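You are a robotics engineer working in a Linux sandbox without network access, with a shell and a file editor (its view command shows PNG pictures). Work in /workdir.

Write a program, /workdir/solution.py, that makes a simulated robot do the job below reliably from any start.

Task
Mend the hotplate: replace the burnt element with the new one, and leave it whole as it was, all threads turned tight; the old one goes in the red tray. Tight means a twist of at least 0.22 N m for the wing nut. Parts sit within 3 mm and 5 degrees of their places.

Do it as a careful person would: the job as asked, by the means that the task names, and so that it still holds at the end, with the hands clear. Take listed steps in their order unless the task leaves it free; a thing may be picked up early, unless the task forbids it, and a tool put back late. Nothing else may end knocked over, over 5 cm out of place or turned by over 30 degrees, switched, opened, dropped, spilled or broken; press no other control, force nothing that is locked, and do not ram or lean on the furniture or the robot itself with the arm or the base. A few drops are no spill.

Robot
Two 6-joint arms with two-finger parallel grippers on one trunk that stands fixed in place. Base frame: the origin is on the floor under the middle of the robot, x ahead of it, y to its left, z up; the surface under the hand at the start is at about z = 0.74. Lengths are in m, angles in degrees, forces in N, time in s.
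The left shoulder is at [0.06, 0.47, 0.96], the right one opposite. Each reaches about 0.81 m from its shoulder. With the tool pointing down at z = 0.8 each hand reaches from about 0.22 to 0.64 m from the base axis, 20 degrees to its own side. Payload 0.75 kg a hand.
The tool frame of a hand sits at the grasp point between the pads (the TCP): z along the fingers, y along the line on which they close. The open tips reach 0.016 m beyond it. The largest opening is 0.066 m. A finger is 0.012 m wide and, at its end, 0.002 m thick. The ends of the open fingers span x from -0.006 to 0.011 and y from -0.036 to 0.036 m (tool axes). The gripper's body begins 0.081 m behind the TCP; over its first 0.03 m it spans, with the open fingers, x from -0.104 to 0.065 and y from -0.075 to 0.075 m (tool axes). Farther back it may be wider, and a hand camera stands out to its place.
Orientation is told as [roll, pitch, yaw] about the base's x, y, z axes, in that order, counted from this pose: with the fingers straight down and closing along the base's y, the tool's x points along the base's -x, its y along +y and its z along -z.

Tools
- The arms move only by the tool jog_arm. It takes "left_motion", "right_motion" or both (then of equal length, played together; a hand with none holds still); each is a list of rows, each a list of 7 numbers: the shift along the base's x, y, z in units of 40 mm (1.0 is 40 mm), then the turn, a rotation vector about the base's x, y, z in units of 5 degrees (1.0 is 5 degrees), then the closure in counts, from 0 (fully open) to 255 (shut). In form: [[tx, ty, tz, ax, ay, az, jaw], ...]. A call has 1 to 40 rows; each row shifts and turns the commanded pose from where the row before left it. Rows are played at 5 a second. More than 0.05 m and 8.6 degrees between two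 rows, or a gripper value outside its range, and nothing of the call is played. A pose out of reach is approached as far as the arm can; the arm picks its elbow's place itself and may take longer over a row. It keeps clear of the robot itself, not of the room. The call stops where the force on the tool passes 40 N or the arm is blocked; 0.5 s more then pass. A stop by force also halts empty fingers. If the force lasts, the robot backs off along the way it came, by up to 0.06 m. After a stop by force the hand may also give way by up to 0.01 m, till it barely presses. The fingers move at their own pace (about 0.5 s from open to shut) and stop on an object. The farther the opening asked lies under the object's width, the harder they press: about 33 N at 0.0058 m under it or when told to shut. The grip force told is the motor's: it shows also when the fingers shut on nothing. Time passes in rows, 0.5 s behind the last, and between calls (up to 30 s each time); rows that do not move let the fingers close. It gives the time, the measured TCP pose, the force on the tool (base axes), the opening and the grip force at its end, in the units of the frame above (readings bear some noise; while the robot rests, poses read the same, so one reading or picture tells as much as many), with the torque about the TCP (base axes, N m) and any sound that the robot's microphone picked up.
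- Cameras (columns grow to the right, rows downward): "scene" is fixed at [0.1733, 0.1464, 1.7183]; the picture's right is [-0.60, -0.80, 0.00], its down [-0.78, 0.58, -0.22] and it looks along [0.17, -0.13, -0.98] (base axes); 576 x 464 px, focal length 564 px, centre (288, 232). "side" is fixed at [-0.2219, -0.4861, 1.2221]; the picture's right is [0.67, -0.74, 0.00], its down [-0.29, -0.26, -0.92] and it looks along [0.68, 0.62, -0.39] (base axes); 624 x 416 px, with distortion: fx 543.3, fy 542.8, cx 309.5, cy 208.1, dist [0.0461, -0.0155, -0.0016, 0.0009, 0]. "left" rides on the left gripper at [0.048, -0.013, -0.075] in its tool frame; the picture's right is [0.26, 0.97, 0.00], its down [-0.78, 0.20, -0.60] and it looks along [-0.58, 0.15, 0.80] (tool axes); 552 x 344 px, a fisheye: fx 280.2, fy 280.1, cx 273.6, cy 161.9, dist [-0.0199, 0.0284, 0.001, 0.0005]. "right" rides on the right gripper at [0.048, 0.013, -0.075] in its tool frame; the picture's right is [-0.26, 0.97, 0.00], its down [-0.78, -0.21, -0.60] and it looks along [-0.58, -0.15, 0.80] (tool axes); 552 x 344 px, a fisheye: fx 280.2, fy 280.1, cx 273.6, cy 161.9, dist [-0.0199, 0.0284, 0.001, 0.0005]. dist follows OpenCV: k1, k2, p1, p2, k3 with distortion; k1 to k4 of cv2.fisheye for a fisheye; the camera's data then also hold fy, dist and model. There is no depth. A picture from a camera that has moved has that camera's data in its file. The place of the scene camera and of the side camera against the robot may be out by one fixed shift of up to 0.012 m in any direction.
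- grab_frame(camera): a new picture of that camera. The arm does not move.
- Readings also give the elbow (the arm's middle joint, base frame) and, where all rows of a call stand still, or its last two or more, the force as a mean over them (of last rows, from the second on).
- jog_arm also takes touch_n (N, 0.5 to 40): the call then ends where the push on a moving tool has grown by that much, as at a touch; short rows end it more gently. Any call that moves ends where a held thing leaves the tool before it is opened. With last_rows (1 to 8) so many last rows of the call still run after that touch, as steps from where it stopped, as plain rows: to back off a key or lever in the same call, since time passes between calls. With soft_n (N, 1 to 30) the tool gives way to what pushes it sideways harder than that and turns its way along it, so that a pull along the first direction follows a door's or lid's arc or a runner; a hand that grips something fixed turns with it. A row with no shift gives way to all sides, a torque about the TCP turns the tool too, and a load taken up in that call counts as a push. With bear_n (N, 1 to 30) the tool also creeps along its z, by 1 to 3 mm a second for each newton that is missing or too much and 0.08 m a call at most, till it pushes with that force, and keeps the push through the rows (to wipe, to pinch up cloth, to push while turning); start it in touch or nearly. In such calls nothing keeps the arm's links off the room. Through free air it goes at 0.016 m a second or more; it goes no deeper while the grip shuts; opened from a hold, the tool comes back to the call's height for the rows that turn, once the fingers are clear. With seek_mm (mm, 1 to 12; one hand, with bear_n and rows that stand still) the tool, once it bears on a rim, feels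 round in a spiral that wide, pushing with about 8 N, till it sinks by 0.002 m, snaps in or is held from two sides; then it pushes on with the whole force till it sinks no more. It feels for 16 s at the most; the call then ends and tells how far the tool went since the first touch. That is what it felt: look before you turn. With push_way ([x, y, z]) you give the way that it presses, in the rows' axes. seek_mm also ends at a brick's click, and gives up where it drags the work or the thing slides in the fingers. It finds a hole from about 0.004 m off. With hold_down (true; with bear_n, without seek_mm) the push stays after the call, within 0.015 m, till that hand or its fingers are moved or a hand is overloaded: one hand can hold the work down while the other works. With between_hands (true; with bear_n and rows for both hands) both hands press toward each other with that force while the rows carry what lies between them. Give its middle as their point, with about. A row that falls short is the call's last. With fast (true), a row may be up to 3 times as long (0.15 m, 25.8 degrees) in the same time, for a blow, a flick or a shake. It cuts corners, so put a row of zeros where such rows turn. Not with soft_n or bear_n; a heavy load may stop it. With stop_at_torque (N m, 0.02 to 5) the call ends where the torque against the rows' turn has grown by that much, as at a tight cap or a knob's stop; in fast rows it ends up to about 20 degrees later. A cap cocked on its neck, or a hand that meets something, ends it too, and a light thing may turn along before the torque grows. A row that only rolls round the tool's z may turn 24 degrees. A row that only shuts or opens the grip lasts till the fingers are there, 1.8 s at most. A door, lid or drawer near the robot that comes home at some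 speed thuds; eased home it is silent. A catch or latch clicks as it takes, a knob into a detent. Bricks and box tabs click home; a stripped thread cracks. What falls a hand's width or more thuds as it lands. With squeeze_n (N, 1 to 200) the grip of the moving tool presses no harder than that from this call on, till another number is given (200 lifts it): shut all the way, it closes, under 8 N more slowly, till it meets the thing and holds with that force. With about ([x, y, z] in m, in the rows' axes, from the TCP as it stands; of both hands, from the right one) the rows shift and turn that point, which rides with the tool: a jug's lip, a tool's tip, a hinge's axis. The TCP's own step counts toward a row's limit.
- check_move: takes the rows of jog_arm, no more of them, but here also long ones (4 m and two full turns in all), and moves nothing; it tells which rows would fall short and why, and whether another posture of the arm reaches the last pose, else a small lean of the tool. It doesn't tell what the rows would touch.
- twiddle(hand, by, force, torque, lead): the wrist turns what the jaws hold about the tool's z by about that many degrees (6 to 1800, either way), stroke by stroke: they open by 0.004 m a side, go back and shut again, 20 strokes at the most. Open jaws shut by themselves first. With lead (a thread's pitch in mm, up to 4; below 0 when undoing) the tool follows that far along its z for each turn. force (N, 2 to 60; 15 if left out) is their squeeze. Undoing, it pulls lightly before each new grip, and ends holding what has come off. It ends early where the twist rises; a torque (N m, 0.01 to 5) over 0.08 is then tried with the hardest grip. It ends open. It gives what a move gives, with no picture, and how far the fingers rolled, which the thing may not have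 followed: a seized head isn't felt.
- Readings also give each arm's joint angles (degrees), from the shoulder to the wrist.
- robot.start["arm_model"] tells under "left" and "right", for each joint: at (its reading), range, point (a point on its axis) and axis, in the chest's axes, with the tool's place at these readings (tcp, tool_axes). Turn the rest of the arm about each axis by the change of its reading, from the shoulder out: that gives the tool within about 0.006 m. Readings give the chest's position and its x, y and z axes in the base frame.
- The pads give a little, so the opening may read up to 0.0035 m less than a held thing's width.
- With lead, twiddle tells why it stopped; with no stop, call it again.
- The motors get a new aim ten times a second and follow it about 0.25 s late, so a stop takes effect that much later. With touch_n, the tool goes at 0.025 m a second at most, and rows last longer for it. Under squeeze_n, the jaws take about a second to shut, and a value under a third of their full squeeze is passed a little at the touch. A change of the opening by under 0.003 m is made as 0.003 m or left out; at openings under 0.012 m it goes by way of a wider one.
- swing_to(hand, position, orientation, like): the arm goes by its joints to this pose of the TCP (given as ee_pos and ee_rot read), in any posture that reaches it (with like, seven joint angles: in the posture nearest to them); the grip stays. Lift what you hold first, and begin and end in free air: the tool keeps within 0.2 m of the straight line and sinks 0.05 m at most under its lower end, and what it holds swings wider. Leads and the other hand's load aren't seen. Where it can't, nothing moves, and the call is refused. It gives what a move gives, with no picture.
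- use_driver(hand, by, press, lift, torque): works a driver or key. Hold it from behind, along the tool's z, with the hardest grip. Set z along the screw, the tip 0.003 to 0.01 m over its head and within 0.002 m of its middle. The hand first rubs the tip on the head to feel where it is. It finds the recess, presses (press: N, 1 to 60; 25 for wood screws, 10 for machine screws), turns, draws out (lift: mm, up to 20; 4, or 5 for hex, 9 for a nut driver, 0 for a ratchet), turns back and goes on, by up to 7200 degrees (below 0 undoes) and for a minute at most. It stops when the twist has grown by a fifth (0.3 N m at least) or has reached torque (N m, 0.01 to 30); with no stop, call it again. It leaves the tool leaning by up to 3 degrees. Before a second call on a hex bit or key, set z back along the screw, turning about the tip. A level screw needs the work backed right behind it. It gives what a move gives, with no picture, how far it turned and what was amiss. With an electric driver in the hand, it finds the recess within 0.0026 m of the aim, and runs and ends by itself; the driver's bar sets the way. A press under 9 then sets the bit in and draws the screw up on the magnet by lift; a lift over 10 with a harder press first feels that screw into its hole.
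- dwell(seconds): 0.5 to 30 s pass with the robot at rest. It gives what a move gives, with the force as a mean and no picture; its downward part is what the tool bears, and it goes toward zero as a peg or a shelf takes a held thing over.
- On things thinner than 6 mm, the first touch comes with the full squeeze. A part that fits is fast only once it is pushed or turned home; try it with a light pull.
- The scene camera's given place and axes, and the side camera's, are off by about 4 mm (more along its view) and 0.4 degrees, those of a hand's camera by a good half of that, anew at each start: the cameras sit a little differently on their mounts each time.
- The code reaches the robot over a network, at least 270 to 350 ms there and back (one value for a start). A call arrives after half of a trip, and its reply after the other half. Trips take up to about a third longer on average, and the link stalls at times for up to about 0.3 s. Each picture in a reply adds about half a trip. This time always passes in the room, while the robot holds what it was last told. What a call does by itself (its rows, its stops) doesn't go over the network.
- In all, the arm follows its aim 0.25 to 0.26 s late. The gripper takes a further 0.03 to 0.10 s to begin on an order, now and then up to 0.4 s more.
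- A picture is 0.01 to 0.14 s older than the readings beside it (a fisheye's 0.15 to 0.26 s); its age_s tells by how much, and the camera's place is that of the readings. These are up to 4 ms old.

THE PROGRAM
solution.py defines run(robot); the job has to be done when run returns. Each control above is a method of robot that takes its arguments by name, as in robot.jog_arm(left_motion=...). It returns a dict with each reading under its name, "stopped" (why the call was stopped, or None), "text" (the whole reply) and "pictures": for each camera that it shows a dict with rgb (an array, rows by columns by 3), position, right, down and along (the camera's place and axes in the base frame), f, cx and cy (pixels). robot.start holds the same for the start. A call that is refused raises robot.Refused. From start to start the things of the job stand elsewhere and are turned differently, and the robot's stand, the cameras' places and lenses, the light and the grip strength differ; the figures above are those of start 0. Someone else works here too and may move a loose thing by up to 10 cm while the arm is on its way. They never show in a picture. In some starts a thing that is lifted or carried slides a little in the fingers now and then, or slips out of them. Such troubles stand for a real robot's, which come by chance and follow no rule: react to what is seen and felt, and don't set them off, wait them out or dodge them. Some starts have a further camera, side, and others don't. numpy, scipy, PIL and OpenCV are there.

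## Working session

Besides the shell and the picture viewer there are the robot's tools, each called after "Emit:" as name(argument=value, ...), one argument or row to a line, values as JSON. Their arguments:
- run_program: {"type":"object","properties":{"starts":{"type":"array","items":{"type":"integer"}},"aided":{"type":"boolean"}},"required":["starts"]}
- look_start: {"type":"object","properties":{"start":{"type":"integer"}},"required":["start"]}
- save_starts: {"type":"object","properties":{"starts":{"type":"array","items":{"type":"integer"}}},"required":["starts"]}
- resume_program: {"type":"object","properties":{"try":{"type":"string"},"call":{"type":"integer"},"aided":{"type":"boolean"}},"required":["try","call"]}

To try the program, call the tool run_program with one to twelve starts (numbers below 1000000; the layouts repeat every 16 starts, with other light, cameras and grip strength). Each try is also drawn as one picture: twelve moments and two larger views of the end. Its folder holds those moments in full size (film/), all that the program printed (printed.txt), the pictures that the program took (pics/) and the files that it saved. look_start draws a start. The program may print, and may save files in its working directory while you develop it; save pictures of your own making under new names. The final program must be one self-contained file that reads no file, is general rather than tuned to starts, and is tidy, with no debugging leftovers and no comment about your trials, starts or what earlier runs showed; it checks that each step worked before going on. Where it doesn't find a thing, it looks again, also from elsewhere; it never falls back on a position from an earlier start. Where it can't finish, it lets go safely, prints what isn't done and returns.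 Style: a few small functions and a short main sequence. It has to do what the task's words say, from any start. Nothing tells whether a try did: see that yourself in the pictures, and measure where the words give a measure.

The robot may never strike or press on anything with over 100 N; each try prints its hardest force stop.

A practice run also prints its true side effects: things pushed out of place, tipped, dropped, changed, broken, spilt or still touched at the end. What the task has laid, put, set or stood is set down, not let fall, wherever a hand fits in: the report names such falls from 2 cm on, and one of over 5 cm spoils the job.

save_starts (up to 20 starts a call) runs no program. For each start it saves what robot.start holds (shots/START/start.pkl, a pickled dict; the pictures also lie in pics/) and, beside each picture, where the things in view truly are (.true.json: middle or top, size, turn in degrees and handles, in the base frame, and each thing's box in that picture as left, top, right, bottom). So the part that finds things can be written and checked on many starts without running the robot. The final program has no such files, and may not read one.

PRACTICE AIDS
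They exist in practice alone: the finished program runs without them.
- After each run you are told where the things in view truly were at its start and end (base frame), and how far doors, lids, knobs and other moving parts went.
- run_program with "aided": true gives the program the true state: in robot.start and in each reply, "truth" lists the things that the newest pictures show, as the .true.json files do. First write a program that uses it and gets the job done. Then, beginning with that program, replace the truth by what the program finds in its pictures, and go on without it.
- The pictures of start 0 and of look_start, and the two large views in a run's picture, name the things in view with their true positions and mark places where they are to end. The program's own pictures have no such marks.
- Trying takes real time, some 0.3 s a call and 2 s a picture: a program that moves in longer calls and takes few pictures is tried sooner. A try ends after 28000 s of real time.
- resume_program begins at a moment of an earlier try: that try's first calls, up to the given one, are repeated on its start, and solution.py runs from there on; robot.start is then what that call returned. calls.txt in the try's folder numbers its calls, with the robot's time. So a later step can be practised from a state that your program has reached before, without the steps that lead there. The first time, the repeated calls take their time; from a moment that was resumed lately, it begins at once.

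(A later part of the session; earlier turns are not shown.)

```bash
cd /workdir && cat src/d_parts.py src/e_hand.py
```

```text
# ---------------------------------------------------------------- the parts
# The hotplate's frame stands on the board under the cover's middle, with the socket toward -x.
# Cover and elements are drawn where they sit in that frame; a nut has its own frame at its foot.

STUD_Y = (68 * MM, -68 * MM)
COVER_TOP, STUD_TOP = 43 * MM, 62 * MM
PLUG = at(-102.5 * MM, 0, 41 * MM)


def element_shape(plug_paint, tube_paint):
    arc = np.radians(np.linspace(-159.5, 159.5, 25))
    leg = [(-92, 9.1), (-54, 9.1), (-51, 10)]
    path = [(x, -y) for x, y in leg] + [(46.4 * np.cos(a), 46.4 * np.sin(a)) for a in arc] + leg[::-1]
    return Shape([(plug_paint, box((-113.2, -91.8), (-18.7, 18.7), (30, 52.3)))]
                 + [(tube_paint, piece) for piece in tube([(x, y, 34) for x, y in path], 3.85)], 1.5)


BASE = Shape([('teal', box((-128, 88), (-77.3, 77.3), (0, 8)) + box((-113.3, 73.3), (-92, 92), (0, 8))),
              ('label', box((-116.3, -96), (29, 81.2), (8, 8.3))),
              ('white', box((-115, -90), (-21.6, 21.6), (8, 30))),
              ('mirror', lathe([(80, 8), (80, 38)], sides=48))]
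             + [('steel', lathe([(4, 38), (4, 59), (2.5, 62)], y=y / MM, sides=16)) for y in STUD_Y])
COVER = Shape([('steel', lathe([(79.8, 38), (79.8, 42.6)], sides=72)),
               ('mirror', lathe([(6.5, 43), (6.5, 54)], sides=12)),
               ('knob', lathe([(13.9, 54), (13.9, 69.2), (10.8, 72.5)]))]
              + [('hole', lathe([(4.8, 42.6), (4.8, 42.7)], y=y / MM, sides=32)) for y in STUD_Y])
WING = [(7, 0.5), (18.4, 10.3), (18.8, 20.7), (12.3, 21), (7, 12.3)]
NUT = Shape([('brass', lathe([(7.9, 0), (7.9, 9.8)]))]
            + [('brass', [(x, side * y, z) for y, z in WING for x in (-1.6, 1.6)]) for side in (-1, 1)], 1.0)
NEW, BURNT = element_shape('white', 'copper'), element_shape('scorched', 'soot')
FINGER = Shape([('finger', box((-1.5, 8.4), (0, 1.75), (16,)) + box((-21.9, 20.2), (5.5, 26), (-42,)))])
KNUCKLE = Shape([('mirror', box((-26, 25), (3, 31), (-70, -37)))])


# ---------------------------------------------------------------- one arm

JOINTS = [0, 1, 3, 4, 5, 6]
STIFFNESS = np.radians([160, 250, 500, 90, 110, 10])  # N m for each degree that a joint lags
ROW = np.array([0.04] * 3 + [5] * 3)
FULL_WIDTH = 0.066


class Trouble(Exception):
    """A step did not work out."""


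class Arm:
    """The geometry of one arm."""

    def __init__(self, start, side):
        model = start['arm_model'][side]
        chest = pose(start['chest position'])
        chest[:3, :3] = np.transpose(start['chest axes'])
        self.zero, self.limits = np.array(model['at'])[JOINTS], np.array(model['range'])[JOINTS]
        self.axes = unit(np.array(model['axis'])[JOINTS] @ chest[:3, :3].T)
        self.points = carry(chest, np.array(model['point'])[JOINTS])
        self.rest = told_pose(start, side)
        self.shoulder = self.points[1]
        self.roll_sign = np.sign(self.axes[5] @ self.rest[:3, 2])

    def chain(self, joints):
        """Tool pose at these joint angles, and how it shifts and turns for each degree of each joint."""
        link, axes, points = np.eye(4), [], []
        for axis, point, angle in zip(self.axes, self.points, joints - self.zero):
            axes.append(link[:3, :3] @ axis)
            points.append(carry(link, point))
            link = link @ pose(point, axis * angle) @ pose(-point)
        tool = link @ self.rest
        return tool, np.vstack([np.radians(np.cross(axes, tool[:3, 3] - points)).T, np.transpose(axes)])

    def wrist(self, tool):
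        """Where the wrist is, seen from the shoulder."""
        return carry(tool @ inv(self.rest), self.points[4]) - self.shoulder

    def solve(self, tool):
        """Joint angles for a tool pose, with the elbow up and the wrist not flipped."""
        bearing = np.arctan2(*self.wrist(tool)[1::-1]) - np.arctan2(*self.wrist(self.rest)[1::-1])
        joints = np.array([self.zero[0] + wrap(np.degrees(bearing)) * self.axes[0, 2], 25, 85, 0, 70, 0])
        joints[5] = turn_of(inv(self.chain(joints)[0]) @ tool)[2] * self.roll_sign
        for _ in range(20):
            now, slope = self.chain(joints)
            miss = gap(tool, now)
            if np.abs(miss / ROW).max() < 2e-4:
                joints[5] = wrap(joints[5])
                return joints
            step = np.linalg.lstsq(slope, miss, rcond=None)[0]
            joints += step * min(1, 35 / np.abs(step).max())
        raise Trouble('a pose is out of reach')

    def slope(self, tool):
        return self.chain(self.solve(tool))[1]

    def lag(self, tool, way):
        """How far each joint comes to rest behind its command when it moves this way (-1, 0 or 1)."""
        reach = np.linalg.norm((tool[:3, 3] - self.shoulder)[:2])
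        return np.array([0, -3.1 * reach, -0.2, 0, 0, 0]) + way * np.array([0.08, 2.1 * reach, 0.3, 0.12, 0.2, 0.15])


def told_pose(reply, side):
    turn = Rotation.from_euler('xyz', reply[f'{side}_ee_rot'], degrees=True).as_rotvec(degrees=True)
    return pose(reply[f'{side}_ee_pos'], turn) @ DOWN


class Hand:
    """An arm with its gripper and camera. Poses given to it are true ones; it corrects its own readings."""

    def __init__(self, robot, side):
        self.robot, self.side, self.reply, self.arm = robot, side, robot.start, Arm(robot.start, side)
        self.reading = self.command = self.arm.rest
        self.offsets = np.zeros(9)
        self.doubt = np.diag([1.5, 1, 1, 4, 1.5, 1.5, 0.008, 0.008, 0.008]) ** 2
        self.bias, self.jaw = np.zeros(6), 0
        self.mount = self.told_mount = inv(View(robot.start['pictures'][side]).told) @ self.reading
        self.load, self.hold = None, None

    def __getitem__(self, name):
        return np.array(self.reply[f'{self.side}_{name}'], float)

    def call(self, tool, **arguments):
        self.reply = getattr(self.robot, tool)(**arguments)
        self.reading = told_pose(self.reply, self.side)
        if self.load:
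            self.load.place = self.now() @ self.hold
        return self.reply['stopped']

    def error_slope(self, tool):
        """How the true pose differs from the reading: by an offset in each joint, and by a shift."""
        return np.hstack([self.arm.slope(tool), np.eye(6)[:, :3]])

    def now(self):
        """The true pose of the tool."""
        return nudged(self.reading, self.error_slope(self.reading) @ self.offsets)

    def reading_for(self, goal):
        """What the pose will read when the tool is truly at goal."""
        reading = goal
        for _ in range(2):
            twist = self.error_slope(reading) @ self.offsets
            reading = nudged(goal, -twist)
        return reading

    def wake(self):
        """Gives the arm a known command."""
        level = [0, 0, yaw_of(self.reading @ DOWN)]
        self.command = pose(self.reading[:3, 3], level) @ DOWN
        self.call('swing_to', hand=self.side, position=self.reading[:3, 3].tolist(), orientation=level,
                  like=self['joint angles'].tolist())

    def play(self, steps, rest=2, **options):
        """Plays rows, each a commanded pose or an opening of the fingers; returns why it was stopped, if it was."""
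        rows, commands = [], [self.command]
        for step in [*steps, *[None] * rest]:
            if np.ndim(step) == 0 and step is not None:
                self.jaw = round(255 * (1 - min(step, FULL_WIDTH) / FULL_WIDTH))
            commands.append(pose(step[:3, 3].round(4), turn_of(step)) if np.ndim(step) else commands[-1])
            rows.append([*(gap(commands[-1], commands[-2]) / ROW).round(6).tolist(), self.jaw])
        for first in range(0, len(rows), 40):
            stopped = self.call('jog_arm', **{f'{self.side}_motion': rows[first:first + 40]}, **options)
            self.command = commands[min(first + 40, len(rows))]
            if stopped:
                self.command = self.reading
                return stopped
        return None

    def route(self, commands, pace):
        """Rows along straight lines through commanded poses; the wrist rolls the way that its range allows."""
        rows, roll = [], self['joint angles'][6]
        for a, b in zip([self.command, *commands], commands):
            spin = (self.arm.solve(b)[5] - roll) * self.arm.roll_sign
            roll += spin * self.arm.roll_sign
            spin += wrap(turn_of(inv(a) @ b)[2] - spin)
            twist = gap(b @ at(yaw=-spin), a)
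            count = np.ceil(max(np.linalg.norm(twist[:3]) / pace, (np.linalg.norm(twist[3:]) + abs(spin)) / 8.4, 1))
            rows += [nudged(a, twist * t) @ at(yaw=spin * t) for t in np.arange(1, count + 1) / count]
        return rows

    def aim(self, reading, way):
        """The command under which the arm, coming this way, gets to a reading."""
        return nudged(reading, self.arm.slope(reading) @ (self.arm.lag(reading, way) + self.bias))

    def go(self, *goals, pace=0.03):
        """Moves along straight lines through true poses."""
        readings = [self.reading] + [self.reading_for(goal) for goal in goals]
        ways = np.clip(np.diff([self.arm.solve(reading) for reading in readings], axis=0) / 0.3, -1, 1)
        if self.play(self.route([self.aim(*pair) for pair in zip(readings[1:], ways)], pace)):
            raise Trouble(f'the {self.side} hand ran into something')

    def settle(self, goal, within=0.5 * MM, tries=8):
        """Brings the tool to a nearby goal. The wrist sticks and slips, so the last bit is left to the big joints."""
        for attempt in range(tries + 1):
            miss = gap(goal, self.now())
            aligned = np.linalg.norm(miss[3:]) < (0.6 if attempt < 4 else 1.0)
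            if attempt == tries or aligned and np.linalg.norm(miss[:3] * (1, 1, 0.4)) < within:
                return np.linalg.norm(miss[:2])
            slope, before = self.arm.slope(self.reading), self.arm.solve(self.reading)
            turns = np.zeros(6)
            if aligned:
                turns[:3] = np.linalg.solve(slope[:3, :3], miss[:3])
                if abs(miss[2]) < within and abs(turns[1]) < 0.15:
                    turns[:3] = np.insert(np.linalg.solve(slope[:2, [0, 2]], miss[:2]), 1, 0)
            else:
                turns = np.linalg.solve(slope, miss)
            way = np.sign(turns) * (np.abs(turns) > 0.025)
            self.play(self.route([self.aim(nudged(self.reading, slope @ turns), way)], 0.02))
            short = turns - wrap(self.arm.solve(self.reading) - before)
            self.bias = np.clip(self.bias + 0.7 * np.abs(way) * np.clip(short, -0.4, 0.4), -1, 1)

    def push(self, force, rows=3, **options):
        """Adds a force, in N along the base's axes, to what the tool presses with."""
        slope = self.arm.slope(self.reading)
        twist = slope @ (np.degrees(slope[:3].T @ force) / STIFFNESS)
        return self.play([nudged(self.command, twist * (k + 1) / rows) for k in range(rows)], **options)

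    def force(self, goal, limit, step=3 * MM):
        """Pushes or pulls the tool straight up or down to goal, ever harder up to limit; returns what is left."""
        effort, left = 0.0, (goal - self.now())[2, 3]
        sign = np.sign(left)
        while left * sign > 0 and effort < 3 * limit and -sign * self['contact_force'][2] < limit:
            here, there = (self.reading_for(raised(goal, -left + ahead)) for ahead in (0, sign * step))
            slope = self.arm.slope(there)
            way = np.clip((self.arm.solve(there) - self.arm.solve(here)) / 0.2, -1, 1)
            give = slope @ (np.degrees(slope[2] * sign * effort) / STIFFNESS)
            if self.play(self.route([nudged(self.aim(there, way), give)], 4 * MM)):
                break
            gone, left = sign * (left - (goal - self.now())[2, 3]), (goal - self.now())[2, 3]
            effort = max(0.0, effort + 5 * (1 - gone / (0.6 * step)))
            show(self, f'force {effort:.0f} left {left*1000:.1f}', at(*goal[:3, 3]))
        return left * sign

    def rolls(self, angle, pace=22, rise=0.0, start=None):
        """Rows that roll the wrist alone, counterclockwise from above for a positive angle."""
        count = max(1, np.ceil(abs(angle) / pace))
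        start = self.command if start is None else start
        return [raised(start, rise * t) @ at(yaw=-angle * t) for t in np.arange(1, count + 1) / count]

    def grip(self, width, **options):
        self.play([width], rest=3, **options)
        return float(self['grip_width'])

    def fingers(self, shapes=(FINGER, KNUCKLE)):
        """The fingers, in the camera's frame."""
        finger = at(y=float(self['grip_width']) / 2)
        return [(shape, self.mount @ np.diag([1, side, 1, 1]) @ finger) for shape in shapes for side in (1, -1)]

    def look(self):
        view = View(self.robot.grab_frame(camera=self.side)['pictures'][self.side])
        self.reading = view.told @ self.told_mount
        return view

    def calibrate(self, view):
        """Finds how the camera sits on its mount from the fingers in its picture."""
        found = Fit(view, self.fingers([FINGER]), self.fingers([KNUCKLE]), self.mount,
                    [2 * MM, 2 * MM, 3 * MM, 0.2, 0.2, 0.2], (20, 12, 6, 3, 2, 2))
        if found.share > 0.85:
            self.mount = found.motion @ self.mount
        return found.share

    def to_camera(self):
        return self.mount @ inv(self.now())

    def locate(self, view, landmarks, others=(), reaches=(8, 4, 2, 2)):
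        """Corrects the readings by things whose places are known."""
        camera, tool = self.to_camera(), self.now()
        root = np.linalg.cholesky(self.doubt + np.diag([0.1] * 3 + [0.2] * 3 + [0.3 * MM] * 3) ** 2)
        found = Fit(view, [(thing.shape, camera @ thing.place) for thing in landmarks],
                    self.fingers() + [(thing.shape, camera @ thing.place) for thing in others],
                    camera @ pose(tool[:3, 3]), -self.error_slope(self.reading) @ root, reaches)
        if found.share > 0.55 and found.count > 60:
            self.offsets = self.offsets + root @ found.amount
            self.doubt = root @ inv(np.eye(9) * 0.9 + found.sureness * 0.1) @ root.T
        return found
```

```bash
cd /workdir && cat dev/build.py dev/log.py dev/xh.py dev/x4.py dev/x6.py dev/x7.py dev/lib.py
```

```text
import sys,glob
# build.py [extra files...]: src + extras -> solution.py
s=''.join(open(f).read() for f in sorted(glob.glob('/workdir/src/*.py')) if not any(f.endswith(a[1:]) for a in sys.argv[1:] if a[0]=='-'))
for f in sys.argv[1:]:
    if f[0]!='-': s+='\n'+open(f).read()
open('/workdir/solution.py','w').write(s)
compile(s,'solution.py','exec')


# ---- development only: keeps every call and reply, and checkpoints
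import pickle as _pickle, os as _os
class Logged:
    def __init__(s, robot):
        s._r = robot; s.start = robot.start; s.Refused = robot.Refused; s.log = []; s.base = 0
    def __getattr__(s, name):
        f = getattr(s._r, name)
        def call(**kw):
            r = f(**kw)
            s.log.append((name, kw, {k: v for k, v in r.items() if k != 'pictures'})); s.last = r
            return r
        return call
    def save(s, extra=None):
        _pickle.dump((s.log, {k: v for k, v in s.start.items() if k != 'pictures'}, extra), open('log.pkl', 'wb'))
np.set_printoptions(precision=2, suppress=True, linewidth=250)
def f1(a): return ' '.join(f'{x:.1f}' for x in np.ravel(a))
def f2(a): return ' '.join(f'{x:.2f}' for x in np.ravel(a))
def pp(T): 
    z=T[:3,2]*np.sign(T[2,2]); return f"({f1(T[:3,3]*1000)} | lean {f1(np.degrees(z[:2]))} yaw {yaw_of(T if T[2,2]>0 else T@DOWN):.1f})"
def show(h, tag='', frame=np.eye(4)):
    r = h.reply
    print(f"[{r.get('t')} #{h.robot.base+len(h.robot.log)}] {tag} {pp(inv(frame)@h.now())} F {f1(h['contact_force'])} M {f2(h['moment'])} w {h['grip_width']*1000:.1f} q6 {h['joint angles'][6]}", r['stopped'] or '')
def extra(r):
    keep = [l for l in r['text'].split('\n') if not l.startswith(('left_', 'right_', 'chest', 't:', 'right joints'))]
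    print('   TEXT', keep)
def truth(r, *names):
    print('   TRUTH', [(t['name'], t.get('centre'), t['yaw'], t.get('tilt')) for t in r.get('truth', []) if t['name'] in names])
class _P(_pickle.Pickler):
    def persistent_id(s, o):
        if isinstance(o, Logged): return 'robot'
        if isinstance(o, Shape) or isinstance(o, type) and globals().get(o.__name__) is o:
            return next(k for k, v in globals().items() if v is o)
class _U(_pickle.Unpickler):
    def persistent_load(s, k): return s.robot if k == 'robot' else globals()[k]
def checkpoint(robot, tag, state):
    n = robot.base + len(robot.log)
    _P(open(f'ck_{tag}.pkl', 'wb')).dump((n, state)); print(f'== checkpoint {tag} at call {n}')
def restore(robot, path):
    u = _U(open(path, 'rb')); u.robot = robot
    robot.base, state = u.load(); return state
class Thing:
    def __init__(s,name,shape,place): s.name,s.shape,s.place=name,shape,place
def run(robot):
    robot=Logged(robot)
    try: main(robot)
    finally: robot.save()
def refit(h,view,thing,others,spread,reaches=(8,4,2,2)):
    cam=h.to_camera()
    f=Fit(view,[(thing.shape,cam@thing.place)],h.fingers()+[(t.shape,cam@t.place) for t in others if t is not thing],cam@thing.place,spread,reaches)
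    new=inv(cam)@f.motion@cam@thing.place
    print('   refit',thing.name,round(f.share,2),f.count,f2(gap(new,thing.place)*([1000]*3+[1]*3)))
    thing.place=new
    if h.load is thing: h.hold=inv(h.now())@new
def settle(h,G,H):
    n=len(h.robot.log); e=h.settle(G); show(h,f'settled {len(h.robot.log)-n} e {e*1000:.2f} bias {f2(h.bias)}',H)
class Thing:
    def __init__(s,name,shape,place): s.name,s.shape,s.place=name,shape,place
def run(robot):
    robot=Logged(robot)
    try: main(robot)
    finally: robot.save()
def refit(h,view,thing,others,spread,reaches=(8,4,2,2)):
    cam=h.to_camera()
    f=Fit(view,[(thing.shape,cam@thing.place)],h.fingers()+[(t.shape,cam@t.place) for t in others if t is not thing],cam@thing.place,spread,reaches)
    new=inv(cam)@f.motion@cam@thing.place
    print('   refit',thing.name,round(f.share,2),f.count,f2(gap(new,thing.place)*([1000]*3+[1]*3)))
    thing.place=new
    if h.load is thing: h.hold=inv(h.now())@new
def settle(h,G,H):
    n=len(h.robot.log); e=h.settle(G); show(h,f'settled {len(h.robot.log)-n} e {e*1000:.2f} bias {f2(h.bias)}',H)
def main(robot):
    T={t['name']:t for t in robot.start['truth']}
    c=T['plate cover']['centre']; H=at(c[0],c[1],.752)
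    L,R=Hand(robot,'left'),Hand(robot,'right')
    for h,s in ((R,-1),(L,1)):
        print(h.calibrate(View(robot.start['pictures'][h.side]))); h.wake(); h.go(at(.28,.45*s,1.05)@DOWN)
    robot.grab_frame(camera='scene')
    base,cover,burnt=Thing('base',BASE,H),Thing('cover',COVER,H),Thing('burnt',BURNT,H)
    nuts=[Thing('nut',NUT,H@at(0,y,COVER_TOP)) for y in STUD_Y]; things=[base,cover,burnt]+nuts
    def loc(*loose,reaches=(8,4,2,2)):
        v=L.look(); a=L.now(); f=L.locate(v,[t for t in things if t not in loose and t is not L.load],[t for t in things if t in loose or t is L.load],reaches=reaches)
        print('   loc',round(f.share,2),f.count,f2(gap(L.now(),a)*([1000]*3+[1]*3))); return v
    L.go(H@at(-.11,0,.15)@DOWN); loc(reaches=(30,24,16,10,6,3,2))
    for nut,y,park in zip(nuts,STUD_Y,((.06,.14),(0,.14))):
        G=lambda z: H@at(0,y,(inv(H)@nut.place)[2,3]+z)@DOWN
        L.grip(.052); L.go(G(.07)); show(L,'go',H); loc()
        L.go(G(.028)); show(L,'go',H); loc(); settle(L,G(.025),H)
        q=L['joint angles'][6]; back=-180 if q>10 else 0
        for k in range(14):
            r1=L.rolls(back); fwd=15-(q+back)
            r2=L.rolls(fwd,rise=fwd/360*.00125,start=r1[-1])
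            L.play([.052,*r1,None,0,*r2]); show(L,f'stroke {k}',H)
            q=L['joint angles'][6]; back=-180
            nut.place=H@at(0,y,(inv(H)@nut.place)[2,3]+(fwd/360*.00125 if k<12 else 0),yaw_of(L.now()@DOWN))
            if k%4==1:
                L.grip(.052); refit(L,loc(nut),nut,things,[.5*MM,.5*MM,2*MM,1,1,8]); print('   nut',pp(inv(H)@nut.place))
                settle(L,nut.place@at(z=.025)@DOWN,H)
        L.grip(0); L.load=nut; L.hold=inv(L.now())@nut.place; show(L,'gripped',H)
        L.go(raised(L.now(),.03),pace=.004); show(L,'lifted',H); refit(L,loc(),nut,things,[1*MM,1*MM,2*MM,3,3,3])
        goal=H@at(*park,0,0)@inv(L.hold)
        L.go(raised(goal,.08),raised(goal,.02)); show(L,'over park',H); refit(L,loc(),nut,things,[1*MM,1*MM,2*MM,3,3,3])
        goal=H@at(*park,0,0)@inv(L.hold)
        L.go(raised(goal,.003),pace=.005); show(L,'near',H); settle(L,raised(goal,.002),H)
        L.push([0,0,-6]); show(L,'pushed',H); L.grip(.052); L.load=None; show(L,'open',H)
        L.go(raised(L.now(),.03),pace=.01); refit(L,loc(nut),nut,things,[2*MM,2*MM,2*MM,2,2,5]); print('   nut',pp(inv(H)@nut.place)); truth(robot.last,'wing nut')
        L.go(raised(L.now(),.07))
    checkpoint(robot,'nuts',(L,R,things,H))
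    G=H@at(z=.069)@DOWN
    L.grip(.046); L.go(raised(G,.05)); loc(); L.go(raised(G,.003)); settle(L,G,H); L.grip(0); show(L,'knob',H); loc()
    L.load=cover; L.hold=inv(L.now())@cover.place
    for z in (.012,.024,.05):
        L.go(raised(G,z),pace=.004); show(L,'lift',H); refit(L,loc(),cover,things,[1*MM,1*MM,1*MM,2,2,.01]); truth(robot.last,'plate cover')
    goal=H@at(-.06,.25,-.038)@inv(L.hold)
    L.go(raised(goal,.088),raised(goal,.02)); show(L,'over park',H); refit(L,loc(),cover,things,[1*MM,1*MM,1*MM,2,2,.01])
    goal=H@at(-.06,.25,-.038)@inv(L.hold)
    L.go(raised(goal,.003),pace=.005); show(L,'near',H); settle(L,raised(goal,.002),H)
    L.push([0,0,-6]); show(L,'pushed',H); L.grip(.052); L.load=None; show(L,'open',H)
    L.go(raised(L.now(),.03),pace=.01); loc(cover); truth(robot.last,'plate cover')
    L.go(raised(L.now(),.07)); loc(cover)
    checkpoint(robot,'cover',(L,R,things,H))
    L.go(H@at(-.06,0,.16)@DOWN); loc(cover); L.go(H@at(-.02,0,.12,90)@DOWN); loc(cover)
    G=H@PLUG@at(z=.009)@DOWN
    L.go(raised(G,.05)); loc(cover); L.go(raised(G,.003)); settle(L,G,H); L.grip(0); show(L,'plug',H); loc(cover)
    checkpoint(robot,'plug',(L,R,things,H))
    for k in range(14):
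        L.push([0,0,4]); show(L,f'pull {k}',H)
        if k%2: robot.grab_frame(camera='left'); truth(robot.last,'hotplate','burnt element')
        if (L.now()-G)[2,3]>.018: break
    robot.grab_frame(camera='left'); truth(robot.last,'hotplate','burnt element')

def main(robot):
    L,R,things,H=restore(robot,'/workdir/runs/007_start0/ck_plug.pkl')
    base,cover,burnt,*nuts=things
    def loc(*loose,reaches=(8,4,2,2)):
        v=L.look(); a=L.now(); f=L.locate(v,[t for t in things if t not in loose and t is not L.load],[t for t in things if t in loose or t is L.load],reaches=reaches)
        print('   loc',round(f.share,2),f.count,f2(gap(L.now(),a)*([1000]*3+[1]*3))); return v
    def held(t,sp=[1*MM,1*MM,1*MM,2,5,2],re=(16,8,4,2,2)):
        v=loc(); refit(L,v,t,things,sp,re); print('   at',pp(inv(H)@t.place),'hold',pp(L.hold@DOWN)); truth(robot.last,'hotplate','burnt element')
    G=L.now(); L.load=burnt; L.hold=inv(G)@burnt.place
    print(L.force(raised(G,.018),35)); held(burnt)
    L.wake(); L.bias*=0
    L.go(raised(G,.05),pace=.01); show(L,'up',H); held(burnt)
    L.go(raised(G,.05)@at(yaw=40)); held(burnt)
    L.go(raised(G,.05)); held(burnt)
    checkpoint(robot,'out',(L,R,things,H))
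    for z in (.03,.016):
        goal=H@inv(L.hold); L.go(raised(goal,z),pace=.005); held(burnt)
    goal=H@inv(L.hold); settle(L,raised(goal,.015),H); held(burnt)
    print(L.force(raised(goal,-.003),30)); held(burnt)
    L.grip(.052); L.load=None; L.go(raised(L.now(),.04),pace=.01); refit(L,loc(burnt),burnt,things,[1*MM,1*MM,1*MM,2,2,2]); print('   at',pp(inv(H)@burnt.place)); truth(robot.last,'hotplate','burnt element')
    checkpoint(robot,'in',(L,R,things,H))

def main(robot):
    L,R,things,H=restore(robot,'/workdir/runs/009_start0/ck_in.pkl')
    base,cover,burnt,*nuts=things; burnt.place=H; cover.place=H@at(-.063,.25,-.038)
    def loc(*loose,reaches=(8,4,2,2)):
        v=L.look(); a=L.now(); f=L.locate(v,[t for t in things if t not in loose and t is not L.load],[t for t in things if t in loose or t is L.load],reaches=reaches)
        print('   loc',round(f.share,2),f.count,f2(gap(L.now(),a)*([1000]*3+[1]*3))); return v
    def held(t,sp=[1*MM,1*MM,1*MM,3,3,3],re=(12,6,3,2,2)):
        v=loc(); refit(L,v,t,things,sp,re); print('   at',pp(inv(H)@t.place),'hold',pp(L.hold@DOWN)); truth(robot.last,'hotplate',dict(cover='plate cover',nut='wing nut')[t.name])
    def lying(t,sp=[3*MM,3*MM,1*MM,.5,.5,3],re=(12,6,3,2,2)):
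        v=loc(t); refit(L,v,t,things,sp,re); print('   at',pp(inv(H)@t.place)); truth(robot.last,'hotplate',dict(cover='plate cover',nut='wing nut')[t.name])
    G=lambda: cover.place@at(z=.069)@DOWN
    L.go(raised(L.now(),.03),raised(G(),.09),raised(G(),.05)); lying(cover); L.grip(.046)
    L.go(raised(G(),.003)); lying(cover); settle(L,G(),H); L.grip(0); L.load=cover; L.hold=inv(L.now())@cover.place; held(cover)
    L.go(raised(L.now(),.02),pace=.005); held(cover)
    goal=lambda: H@inv(L.hold)
    L.go(raised(L.now(),.06),raised(goal(),.045)); show(L,'over',H); held(cover)
    L.go(raised(goal(),.029),pace=.005); held(cover); settle(L,raised(goal(),.027),H); held(cover)
    checkpoint(robot,'over',(L,R,things,H))
    print(L.force(raised(goal(),-.002),14)); held(cover)
    L.grip(.052); L.load=None; L.go(raised(L.now(),.04),pace=.01); lying(cover,[1*MM,1*MM,1*MM,1,1,1])
    checkpoint(robot,'covered',(L,R,things,H))
    for nut,y in zip(nuts,STUD_Y):
        G=lambda: nut.place@at(z=.025)@DOWN
        L.go(raised(L.now(),.02),raised(G(),.09),raised(G(),.04)); lying(nut); L.go(raised(G(),.003)); lying(nut); settle(L,G(),H)
        L.grip(0); L.load=nut; L.hold=inv(L.now())@nut.place; held(nut)
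        goal=lambda: H@at(0,y,STUD_TOP,-20)@inv(L.hold)
        L.go(raised(L.now(),.085),raised(goal(),.02)); held(nut); L.go(raised(goal(),.005),pace=.005); held(nut); settle(L,raised(goal(),.003),H); held(nut)
        print(L.force(raised(goal(),-.014),9)); held(nut)
        checkpoint(robot,f'on{y}',(L,R,things,H)); L.load=None
        for k in range(16):
            q=L['joint angles'][6]; back=180 if q<-10 else 0
            if (inv(H)@nut.place)[2,3]<.0443: break
            r1=L.rolls(back); fwd=-15-(q+back)
            r2=L.rolls(fwd,rise=fwd/360*.00125,start=r1[-1])
            L.play([*([.052] if k else []),*r1,None,0,*r2]); show(L,f'stroke {k}',H)
            nut.place=H@at(0,y,(inv(H)@nut.place)[2,3]+fwd/360*.00125,yaw_of(L.now()@DOWN))
            if k<4 or k%3==0 or k>9:
                L.grip(.052); lying(nut,[.5*MM,.5*MM,2*MM,1,1,8]); settle(L,nut.place@at(z=.025)@DOWN,H)
        checkpoint(robot,f'low{y}',(L,R,things,H))
        for k in range(3):
            L.play([.052,*L.rolls(180),None,0]); show(L,'gripped',H)
            for j in range(45 if y>0 else 1):
                if y>0: L.play(L.rolls(-4))
                else: L.play(L.rolls(-180,pace=5),stop_at_torque=.3); extra(L.reply)
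                show(L,'tight',H)
                if L['moment'][2]>.4 or L.reply['stopped']: break
            else: continue
            break
        L.grip(.052); L.wake(); lying(nut,[.5*MM,.5*MM,2*MM,1,1,30],(20,12,6,3,2,2))
import glob, pickle, json, os, sys
def load(pattern='[a-c]_*.py', g=None):
    g = g if g is not None else {}
    for f in sorted(glob.glob('/workdir/src/'+pattern)):
        exec(compile(open(f).read(), f, 'exec'), g)
    return g
def picture(path):
    import cv2, numpy as np
    p=json.load(open(path[:-4]+'.json')); p['rgb']=cv2.imread(path)[...,::-1].copy()
    return p
def draw(g, view, shapes, others=(), sc=2, img=None, col=(0,255,0)):
    import cv2, numpy as np
    if img is None:
        img=cv2.resize((255*np.clip(view.rgb[...,::-1]/255,0,1)**0.8).astype(np.uint8),None,fx=sc,fy=sc,interpolation=cv2.INTER_CUBIC)
    o=g['Outline'](view,shapes,others)
    if len(o.points)==0: return img
    px=view.project(o.points); miss,w=o.match(view,px,2)
    for q,m,ww,pl in zip(px,miss,w,o.plain):
        c=col if ww>0.15 and abs(m)<1 else (0,0,255)
        if pl and c==col: c=(255,255,0)
        cv2.circle(img,(int(((q[0]+.5)*sc-.5)*8),int(((q[1]+.5)*sc-.5)*8)),6,c,-1,cv2.LINE_AA,3)
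    return img
def montage(ims,cols,out):
    import cv2, numpy as np
    H=max(a.shape[0] for a in ims); W=max(a.shape[1] for a in ims)
    rows=(len(ims)+cols-1)//cols
    m=np.zeros((rows*H,cols*W,3),np.uint8)
    for i,a in enumerate(ims): m[i//cols*H:i//cols*H+a.shape[0],i%cols*W:i%cols*W+a.shape[1]]=a
    cv2.imwrite(out,m)
```

```bash
cd /workdir && grep -E "tight|gripped|TEXT" runs/010_start0/printed.txt | cut -c1-260 | awk 'NR<200' | tail -120
```

```text
[710.4 #370] tight (-0.4 70.0 67.3 | lean 0.5 -0.3 yaw 101.3) F 7.1 -2.8 -0.1 M 0.16 0.25 0.04 w 36.8 q6 136.0 
[711.8 #371] tight (-0.3 70.0 67.2 | lean 0.4 -0.3 yaw 96.9) F 6.9 -2.6 0.5 M 0.15 0.29 0.09 w 36.8 q6 131.7 
[713.2 #372] tight (-0.2 70.1 67.2 | lean 0.4 -0.3 yaw 93.4) F 6.2 -3.7 0.1 M 0.16 0.27 0.06 w 36.8 q6 128.1 
[714.6 #373] tight (-0.1 70.1 67.2 | lean 0.3 -0.3 yaw 89.3) F 6.3 -3.3 0.8 M 0.12 0.20 0.05 w 36.8 q6 124.1 
[716.0 #374] tight (0.1 69.8 66.9 | lean 0.4 -0.1 yaw 85.0) F 2.2 -0.5 -0.1 M -0.09 -0.18 0.10 w 36.8 q6 119.4 
[717.4 #375] tight (0.1 69.8 66.9 | lean 0.4 -0.1 yaw 81.0) F 1.9 -0.4 0.0 M -0.05 -0.16 0.04 w 36.8 q6 115.5 
[718.8 #376] tight (0.2 69.8 66.9 | lean 0.4 -0.1 yaw 77.0) F 2.3 -0.6 0.3 M -0.01 -0.07 0.08 w 36.8 q6 111.5 
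[720.1 #377] tight (0.3 69.8 66.9 | lean 0.3 -0.1 yaw 73.2) F 1.8 0.4 0.0 M -0.10 -0.21 0.12 w 36.8 q6 107.7 
[721.5 #378] tight (0.4 69.8 66.9 | lean 0.3 -0.1 yaw 69.4) F 1.1 0.0 -1.9 M -0.16 -0.27 0.16 w 36.8 q6 103.9 
[722.9 #379] tight (0.4 69.8 66.9 | lean 0.4 0.1 yaw 64.9) F 3.1 -2.0 0.3 M -0.04 -0.03 0.02 w 36.8 q6 99.1 
[724.3 #380] tight (0.5 69.7 66.9 | lean 0.4 -0.0 yaw 61.2) F 0.8 0.1 -2.0 M -0.08 -0.13 0.10 w 36.8 q6 95.4 
[725.7 #381] tight (0.5 69.7 66.9 | lean 0.4 0.0 yaw 57.3) F 4.6 -2.7 -0.5 M 0.02 0.03 0.10 w 36.8 q6 91.6 
[727.1 #382] tight (0.4 69.6 67.0 | lean 0.4 0.1 yaw 53.4) F 7.5 -2.5 -0.2 M 0.13 0.27 0.09 w 36.8 q6 87.7 
[728.5 #383] tight (0.5 69.5 67.0 | lean 0.4 0.0 yaw 49.4) F 4.9 -2.4 -2.2 M 0.02 -0.06 0.12 w 36.8 q6 83.7 
[729.9 #384] tight (0.5 69.4 67.0 | lean 0.3 -0.0 yaw 45.4) F 3.7 -1.2 -2.2 M -0.06 0.01 0.13 w 36.8 q6 79.8 
[731.3 #385] tight (0.6 69.4 67.0 | lean 0.3 0.0 yaw 41.4) F 5.5 -2.7 -1.2 M 0.08 0.14 0.09 w 36.8 q6 75.8 
[732.7 #386] tight (0.7 69.2 67.1 | lean 0.4 0.1 yaw 36.9) F 2.9 -1.0 -1.8 M 0.07 -0.25 0.05 w 36.8 q6 71.1 
[734.1 #387] tight (0.7 69.3 67.0 | lean 0.4 0.2 yaw 33.4) F 3.4 -1.7 -1.1 M 0.01 -0.05 0.11 w 36.8 q6 67.6 
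[735.5 #388] tight (0.7 69.1 67.0 | lean 0.4 0.2 yaw 29.3) F 3.2 -1.8 -1.7 M -0.03 -0.12 0.10 w 36.8 q6 63.4 
[736.9 #389] tight (0.9 68.9 67.1 | lean 0.4 0.2 yaw 25.4) F 5.9 -2.4 -0.6 M 0.12 0.04 0.12 w 36.8 q6 59.6 
[738.3 #390] tight (0.9 68.8 67.2 | lean 0.3 0.1 yaw 21.2) F 3.2 -1.7 -2.2 M 0.02 -0.14 0.11 w 36.8 q6 55.5 
[739.7 #391] tight (0.9 68.7 67.1 | lean 0.4 0.2 yaw 17.1) F 1.0 -0.2 -3.6 M -0.19 -0.40 0.10 w 36.8 q6 51.2 
[741.3 #392] tight (0.8 68.7 67.1 | lean 0.5 0.3 yaw 13.2) F 8.6 -4.7 -0.7 M 0.22 0.23 0.08 w 36.8 q6 47.3 
[742.7 #393] tight (0.9 68.5 67.1 | lean 0.4 0.3 yaw 9.1) F 8.5 -4.8 -0.7 M 0.27 0.21 0.07 w 36.8 q6 43.3 
[744.1 #394] tight (0.9 68.4 67.1 | lean 0.4 0.3 yaw 5.1) F 8.1 -4.7 -0.8 M 0.12 0.09 0.11 w 36.8 q6 39.3 
[745.5 #395] tight (0.8 68.6 67.0 | lean 0.4 0.3 yaw 1.2) F -0.1 -0.9 -2.2 M -0.05 -0.37 0.10 w 36.8 q6 35.4 
[746.9 #396] tight (0.7 68.4 67.0 | lean 0.4 0.3 yaw -2.7) F 4.0 -2.3 -0.8 M 0.12 0.01 0.06 w 36.8 q6 31.4 
[748.3 #397] tight (0.8 68.4 67.0 | lean 0.5 0.2 yaw -6.8) F 4.5 -2.0 -0.2 M 0.08 -0.06 0.09 w 36.8 q6 27.4 
[749.7 #398] tight (0.7 68.3 67.0 | lean 0.5 0.2 yaw -10.8) F 7.6 -5.3 -0.1 M 0.25 0.16 0.07 w 36.8 q6 23.4 
[751.1 #399] tight (0.7 68.1 67.0 | lean 0.4 0.2 yaw -14.7) F 2.6 -1.4 -1.0 M -0.04 -0.32 0.12 w 36.8 q6 19.6 
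[752.5 #400] tight (0.7 68.0 67.0 | lean 0.4 0.1 yaw -18.9) F 2.1 -3.1 -1.1 M 0.02 -0.37 0.08 w 36.8 q6 15.4 
[753.9 #401] tight (0.6 68.0 67.0 | lean 0.4 0.2 yaw -22.9) F 3.9 -3.3 -1.2 M 0.04 -0.29 0.08 w 36.8 q6 11.4 
[755.3 #402] tight (0.5 67.7 67.2 | lean 0.4 0.2 yaw -27.0) F 2.7 -4.0 -0.1 M 0.07 -0.33 0.05 w 36.8 q6 7.4 
[756.7 #403] tight (0.4 67.6 67.2 | lean 0.5 0.2 yaw -30.9) F 1.3 -1.8 -1.0 M -0.15 -0.46 0.08 w 36.8 q6 3.5 
[758.1 #404] tight (0.3 67.6 67.2 | lean 0.5 0.1 yaw -34.8) F 1.9 -1.6 -1.6 M -0.09 -0.45 0.11 w 36.8 q6 -0.4 
[759.5 #405] tight (0.3 67.6 67.2 | lean 0.5 0.1 yaw -39.1) F 3.7 -2.5 0.4 M 0.02 -0.39 0.04 w 36.8 q6 -4.7 
[760.9 #406] tight (0.2 67.4 67.3 | lean 0.5 0.1 yaw -42.9) F -1.0 -1.2 -1.5 M -0.05 -0.45 0.11 w 36.8 q6 -8.3 
[762.3 #407] tight (0.1 67.5 67.3 | lean 0.6 0.1 yaw -47.1) F 2.9 -3.7 -0.6 M -0.02 -0.35 0.05 w 36.8 q6 -12.6 
[766.6 #408] gripped (-1.4 69.3 66.7 | lean 0.8 -0.5 yaw 132.5) F 5.4 -3.6 0.9 M 0.22 0.24 -0.09 w 36.8 q6 167.3 
[768.0 #409] tight (-1.3 69.4 66.6 | lean 0.7 -0.4 yaw 128.8) F 3.2 -2.1 0.2 M 0.09 -0.02 0.01 w 36.8 q6 163.7 
[769.5 #410] tight (-1.3 69.5 66.7 | lean 0.7 -0.5 yaw 124.8) F 4.7 -3.8 -0.2 M 0.27 0.21 0.05 w 36.8 q6 159.7 
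[770.8 #411] tight (-1.2 69.5 66.8 | lean 0.6 -0.5 yaw 121.0) F 3.1 -2.0 0.0 M 0.17 0.14 0.08 w 36.8 q6 155.9 
[772.2 #412] tight (-1.2 69.6 66.7 | lean 0.6 -0.4 yaw 116.7) F 5.0 -3.2 0.9 M 0.18 0.23 0.04 w 36.8 q6 151.6 
[773.6 #413] tight (-1.2 69.5 66.7 | lean 0.6 -0.5 yaw 113.0) F 3.8 -2.9 -0.2 M 0.17 0.19 -0.01 w 36.8 q6 147.8 
[775.0 #414] tight (-1.0 69.5 66.7 | lean 0.6 -0.5 yaw 108.9) F 4.3 -3.0 0.2 M 0.17 0.27 0.04 w 36.8 q6 143.8 
[776.5 #415] tight (-1.0 69.6 66.7 | lean 0.6 -0.4 yaw 104.9) F 4.9 -3.8 -0.1 M 0.21 0.27 0.01 w 36.8 q6 139.7 
[777.9 #416] tight (-0.9 69.6 66.7 | lean 0.5 -0.4 yaw 100.8) F 4.5 -2.6 0.6 M 0.20 0.24 0.04 w 36.8 q6 135.6 
[779.3 #417] tight (-0.9 69.6 66.6 | lean 0.5 -0.4 yaw 96.8) F 4.0 -2.3 -0.4 M 0.21 0.27 0.03 w 36.8 q6 131.7 
[780.7 #418] tight (-0.8 69.5 66.6 | lean 0.4 -0.4 yaw 92.9) F 3.8 -1.9 0.7 M 0.13 0.25 0.03 w 36.8 q6 127.8 
[782.0 #419] tight (-0.8 69.5 66.6 | lean 0.4 -0.4 yaw 88.9) F 4.7 -2.3 -0.3 M 0.13 0.25 0.09 w 36.8 q6 123.8 
[783.5 #420] tight (-0.6 69.5 66.6 | lean 0.5 -0.3 yaw 84.9) F 5.1 -2.2 1.1 M 0.12 0.32 0.06 w 36.8 q6 119.5 
[784.8 #421] tight (-0.6 69.5 66.7 | lean 0.5 -0.2 yaw 81.3) F 2.9 -0.7 0.1 M 0.06 0.13 0.12 w 36.8 q6 115.9 
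[786.2 #422] tight (-0.5 69.5 66.6 | lean 0.5 -0.2 yaw 77.2) F 3.9 -0.5 -0.5 M 0.11 0.23 0.10 w 36.8 q6 111.8 
[787.6 #423] tight (-0.5 69.5 66.6 | lean 0.5 -0.3 yaw 73.0) F 2.7 -1.0 0.2 M 0.17 0.27 0.06 w 36.8 q6 107.6 
[789.1 #424] tight (-0.4 69.5 66.6 | lean 0.6 0.0 yaw 68.8) F 5.7 -3.1 -0.5 M 0.23 0.11 0.03 w 36.8 q6 103.0 
[790.5 #425] tight (-0.4 69.5 66.5 | lean 0.5 0.1 yaw 65.3) F 7.6 -3.3 0.5 M 0.17 0.38 0.10 w 36.8 q6 99.5 
[791.9 #426] tight (-0.5 69.8 66.5 | lean 0.5 0.1 yaw 61.2) F 7.7 -3.2 0.4 M 0.25 0.38 0.08 w 36.8 q6 95.5 
[793.2 #427] tight (-0.4 69.7 66.5 | lean 0.5 0.1 yaw 57.0) F 3.0 -1.9 0.2 M 0.07 0.01 0.03 w 36.8 q6 91.2 
[794.6 #428] tight (-0.4 69.6 66.6 | lean 0.4 0.1 yaw 53.2) F 1.1 -0.3 -1.2 M -0.10 -0.19 0.10 w 36.8 q6 87.4 
[796.0 #429] tight (-0.3 69.6 66.6 | lean 0.4 0.1 yaw 49.1) F 2.8 -0.7 -0.6 M 0.06 -0.02 0.06 w 36.8 q6 83.4 
[797.4 #430] tight (-0.3 69.6 66.6 | lean 0.4 0.1 yaw 45.3) F 2.8 -1.2 0.2 M 0.03 -0.13 0.07 w 36.8 q6 79.6 
[798.8 #431] tight (-0.2 69.5 66.6 | lean 0.4 0.1 yaw 41.0) F 2.7 -0.7 0.4 M 0.05 -0.10 0.07 w 36.8 q6 75.3 
[800.2 #432] tight (-0.2 69.5 66.6 | lean 0.5 0.2 yaw 37.1) F 3.4 -2.0 -0.5 M 0.07 0.01 0.09 w 36.8 q6 71.3 
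[801.6 #433] tight (-0.2 69.4 66.6 | lean 0.4 0.2 yaw 33.1) F 0.0 0.2 -1.1 M -0.10 -0.29 0.16 w 36.8 q6 67.3 
[803.0 #434] tight (-0.2 69.3 66.6 | lean 0.4 0.1 yaw 29.0) F 0.0 0.1 -1.9 M -0.08 -0.27 0.13 w 36.8 q6 63.3 
[804.4 #435] tight (-0.1 69.2 66.6 | lean 0.4 0.1 yaw 25.2) F -0.2 -0.3 -1.8 M -0.10 -0.31 0.14 w 36.8 q6 59.4 
[805.8 #436] tight (-0.1 68.9 66.5 | lean 0.6 0.3 yaw 20.7) F 0.3 -0.3 -2.7 M 0.03 -0.32 0.06 w 36.8 q6 54.7 
[807.2 #437] tight (-0.1 68.8 66.6 | lean 0.6 0.3 yaw 17.2) F 0.2 0.1 -2.4 M -0.08 -0.32 0.16 w 36.8 q6 51.3 
[808.6 #438] tight (-0.0 68.8 66.5 | lean 0.6 0.2 yaw 13.0) F 5.8 -1.7 -0.3 M 0.13 0.01 0.07 w 36.8 q6 47.1 
[810.0 #439] tight (-0.0 68.7 66.6 | lean 0.6 0.2 yaw 9.1) F 4.6 -2.5 -0.5 M 0.04 -0.15 0.12 w 36.8 q6 43.2 
[811.4 #440] tight (-0.0 68.7 66.6 | lean 0.6 0.2 yaw 5.1) F 4.3 -1.8 -0.3 M 0.01 -0.16 0.12 w 36.8 q6 39.2 
[812.8 #441] tight (-0.1 68.6 66.6 | lean 0.5 0.2 yaw 1.0) F 4.3 -1.8 -0.5 M -0.01 -0.11 0.10 w 36.8 q6 35.2 
[814.2 #442] tight (-0.1 68.5 66.6 | lean 0.6 0.2 yaw -2.9) F 3.8 -2.5 -0.5 M -0.04 -0.17 0.10 w 36.8 q6 31.2 
[815.6 #443] tight (-0.1 68.5 66.6 | lean 0.6 0.2 yaw -6.7) F 3.0 -1.6 -1.3 M -0.04 -0.31 0.11 w 36.8 q6 27.5 
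[817.0 #444] tight (-0.2 68.4 66.6 | lean 0.6 0.2 yaw -11.0) F 2.3 -2.1 -0.8 M -0.08 -0.35 0.10 w 36.8 q6 23.2 
[818.4 #445] tight (-0.2 68.5 66.8 | lean 0.5 0.1 yaw -14.7) F 2.4 -2.3 -0.9 M -0.03 -0.30 0.13 w 36.8 q6 19.5 
[819.8 #446] tight (-0.4 68.5 66.8 | lean 0.8 0.3 yaw -19.3) F 2.4 -1.8 -1.1 M 0.06 -0.47 0.05 w 36.8 q6 14.6 
[821.2 #447] tight (-0.4 68.5 66.8 | lean 0.8 0.3 yaw -22.7) F 2.7 -2.2 -1.4 M -0.03 -0.28 0.18 w 36.8 q6 11.2 
[822.6 #448] tight (-0.5 68.5 66.8 | lean 0.8 0.2 yaw -26.4) F 1.3 -1.5 -0.9 M -0.09 -0.37 0.21 w 36.8 q6 7.6 
[824.0 #449] tight (-0.5 68.4 66.9 | lean 0.8 0.3 yaw -30.2) F 2.5 -2.2 -0.4 M -0.11 -0.31 0.25 w 36.8 q6 3.7 
[825.4 #450] tight (-0.9 68.6 66.9 | lean 1.0 0.2 yaw -34.0) F 0.9 -1.3 -1.4 M -0.15 -0.33 0.36 w 36.8 q6 0.0 
[826.8 #451] tight (-1.6 69.2 66.9 | lean 1.3 0.1 yaw -38.1) F -1.2 0.3 -1.5 M -0.11 -0.35 0.26 w 36.5 q6 -4.1 
[828.2 #452] tight (-2.1 69.7 66.9 | lean 1.4 -0.0 yaw -42.4) F -0.4 0.7 -0.9 M -0.05 -0.23 0.21 w 36.2 q6 -8.5 
[829.6 #453] tight (-2.3 70.6 66.8 | lean 1.5 -0.2 yaw -47.1) F -2.3 2.0 0.5 M -0.06 -0.31 0.05 w 35.5 q6 -13.1 
[834.0 #454] gripped (-2.1 69.4 65.2 | lean 0.5 -0.6 yaw 132.1) F 2.2 -1.0 -0.7 M -0.21 0.21 -0.02 w 36.2 q6 167.3 
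[835.4 #455] tight (-2.8 70.5 65.4 | lean 0.7 -0.7 yaw 128.9) F -1.5 1.7 0.1 M -0.13 -0.22 0.01 w 35.8 q6 164.0 
[836.8 #456] tight (-2.7 70.4 65.5 | lean 0.7 -0.7 yaw 124.4) F 1.2 -0.4 0.3 M 0.06 0.20 -0.08 w 34.2 q6 159.5 
[838.2 #457] tight (-1.7 69.5 65.4 | lean 0.4 -0.5 yaw 120.7) F 4.4 -3.2 0.1 M 0.12 0.17 0.05 w 13.8 q6 155.8 
[839.6 #458] tight (-1.8 69.7 65.4 | lean 0.5 -0.5 yaw 116.8) F 5.4 -3.5 -0.7 M 0.15 0.18 -0.01 w 13.8 q6 151.9 
[841.0 #459] tight (-1.7 69.7 65.4 | lean 0.4 -0.5 yaw 112.8) F 5.1 -3.1 0.6 M 0.16 0.20 0.03 w 13.8 q6 147.8 
[842.4 #460] tight (-1.7 69.7 65.4 | lean 0.4 -0.5 yaw 109.0) F 4.4 -2.9 0.0 M 0.01 0.07 0.03 w 13.8 q6 144.1 
[843.8 #461] tight (-1.6 69.7 65.5 | lean 0.3 -0.6 yaw 104.8) F 0.6 0.1 -0.5 M -0.05 -0.10 0.13 w 13.8 q6 139.9 
[845.2 #462] tight (-1.6 69.9 65.5 | lean 0.4 -0.4 yaw 101.0) F 2.9 -0.8 -0.1 M 0.02 0.10 0.07 w 13.8 q6 136.0 
[846.6 #463] tight (-1.5 69.9 65.5 | lean 0.5 -0.5 yaw 96.8) F 2.1 0.0 0.3 M 0.04 0.04 0.09 w 13.8 q6 131.7 
[848.0 #464] tight (-1.4 69.9 65.5 | lean 0.4 -0.4 yaw 93.0) F -0.4 1.4 0.7 M -0.06 -0.11 0.19 w 13.8 q6 127.9 
[849.4 #465] tight (-1.3 69.8 65.6 | lean 0.5 -0.1 yaw 89.4) F 3.7 -0.9 -0.3 M 0.01 -0.01 0.17 w 13.8 q6 123.8 
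[850.8 #466] tight (-1.2 69.9 65.5 | lean 0.6 -0.1 yaw 85.5) F 5.2 -0.8 0.8 M 0.08 0.08 0.22 w 13.8 q6 120.0 
[852.2 #467] tight (-1.2 70.0 65.6 | lean 0.5 -0.2 yaw 81.8) F 2.4 -1.3 0.7 M 0.03 -0.01 0.30 w 13.8 q6 116.2 
[853.6 #468] tight (-1.1 70.2 65.6 | lean 0.5 -0.1 yaw 77.8) F 4.1 -1.9 0.5 M 0.12 0.14 0.26 w 14.1 q6 112.3 
[855.0 #469] tight (-0.9 70.3 65.7 | lean 0.4 -0.2 yaw 73.7) F 4.3 -2.4 0.2 M 0.09 -0.02 0.23 w 14.1 q6 108.2 
[856.4 #470] tight (-0.7 70.3 65.4 | lean 0.4 -0.2 yaw 69.8) F 3.6 -1.6 -0.2 M -0.01 -0.07 0.27 w 14.4 q6 104.2 
[857.8 #471] tight (-0.6 70.5 65.4 | lean 0.6 -0.0 yaw 65.6) F 6.3 -0.8 -0.7 M 0.11 0.22 0.20 w 14.7 q6 99.8 
[859.2 #472] tight (-0.4 70.4 65.5 | lean 0.5 -0.0 yaw 61.6) F 2.9 -1.5 -0.8 M -0.05 -0.12 0.23 w 14.7 q6 95.8 
[860.6 #473] tight (-0.2 70.4 65.7 | lean 0.4 -0.1 yaw 57.4) F 3.2 0.4 -0.8 M -0.08 -0.08 0.16 w 14.7 q6 91.6 
[862.0 #474] tight (-0.3 70.0 65.7 | lean 0.5 0.1 yaw 53.1) F 2.3 0.1 -0.8 M -0.03 -0.25 0.05 w 14.7 q6 87.1 
[863.4 #475] tight (-0.3 70.0 65.8 | lean 0.5 0.2 yaw 49.0) F 6.7 -3.0 -0.1 M 0.04 0.08 0.04 w 14.4 q6 83.1 
[864.8 #476] tight (-0.4 69.8 65.9 | lean 0.4 0.2 yaw 44.7) F 7.0 -2.3 0.0 M 0.03 0.05 0.05 w 14.1 q6 78.8 
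[866.1 #477] tight (-0.5 69.6 66.0 | lean 0.5 0.2 yaw 40.7) F 2.6 -1.1 -0.7 M -0.11 -0.24 0.02 w 14.1 q6 74.9 
[867.5 #478] tight (-0.6 69.4 66.1 | lean 0.5 0.2 yaw 37.1) F 2.1 -1.5 0.4 M -0.15 -0.38 0.11 w 13.8 q6 71.3 
[868.9 #479] tight (-0.6 69.3 66.2 | lean 0.4 0.2 yaw 33.8) F 5.9 -3.7 0.8 M 0.08 0.03 0.25 w 13.8 q6 68.0 
[870.3 #480] tight (-0.7 69.0 66.2 | lean 0.7 0.5 yaw 29.9) F -0.4 0.4 -0.5 M -0.11 -0.32 0.31 w 14.1 q6 63.5 
[871.7 #481] tight (-0.6 69.1 66.2 | lean 0.7 0.5 yaw 26.1) F 4.9 -2.9 -0.1 M 0.20 0.06 0.28 w 14.1 q6 59.8 
[873.1 #482] tight (-0.4 69.2 66.3 | lean 0.7 0.5 yaw 22.3) F 6.1 -3.1 0.5 M 0.22 0.18 0.34 w 14.4 q6 55.9 
[874.5 #483] tight (-0.3 69.0 66.3 | lean 0.7 0.6 yaw 18.6) F -0.9 1.0 -4.8 M -0.09 -0.30 0.49 w 14.7 q6 52.2 
[1006.7 #551] gripped (-0.3 -71.1 73.5 | lean 0.4 -0.3 yaw 116.5) F -2.7 0.0 -1.2 M -0.29 -0.07 0.07 w 36.8 q6 164.1 
   TEXT ["left joints allow a turn about the tool's z of: [160.0, -190.0]"]
[1015.1 #552] tight (-1.5 -68.7 73.5 | lean 0.4 -1.1 yaw -62.7) F -6.5 6.1 0.7 M -0.15 -0.14 0.17 w 36.8 q6 -14.8 
[1019.1 #553] gripped (-9.5 -81.6 75.5 | lean 0.9 0.7 yaw 116.2) F -2.5 -9.1 0.6 M -0.04 0.11 0.07 w 9.0 q6 164.4 
   TEXT ["left joints allow a turn about the tool's z of: [320.0, -20.0]", 'stopped in row 4 (left hand): the held thing left the tool; the commanded pose is now the measured one']
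[1020.5 #554] tight (1.3 -72.2 76.3 | lean -0.0 0.1 yaw 100.0) F -0.3 -1.1 -3.2 M -0.20 -0.13 0.06 w 0.0 q6 147.4 stopped in row 4 (left hand): the held thing left the tool; the commanded pose is now the measured one
```

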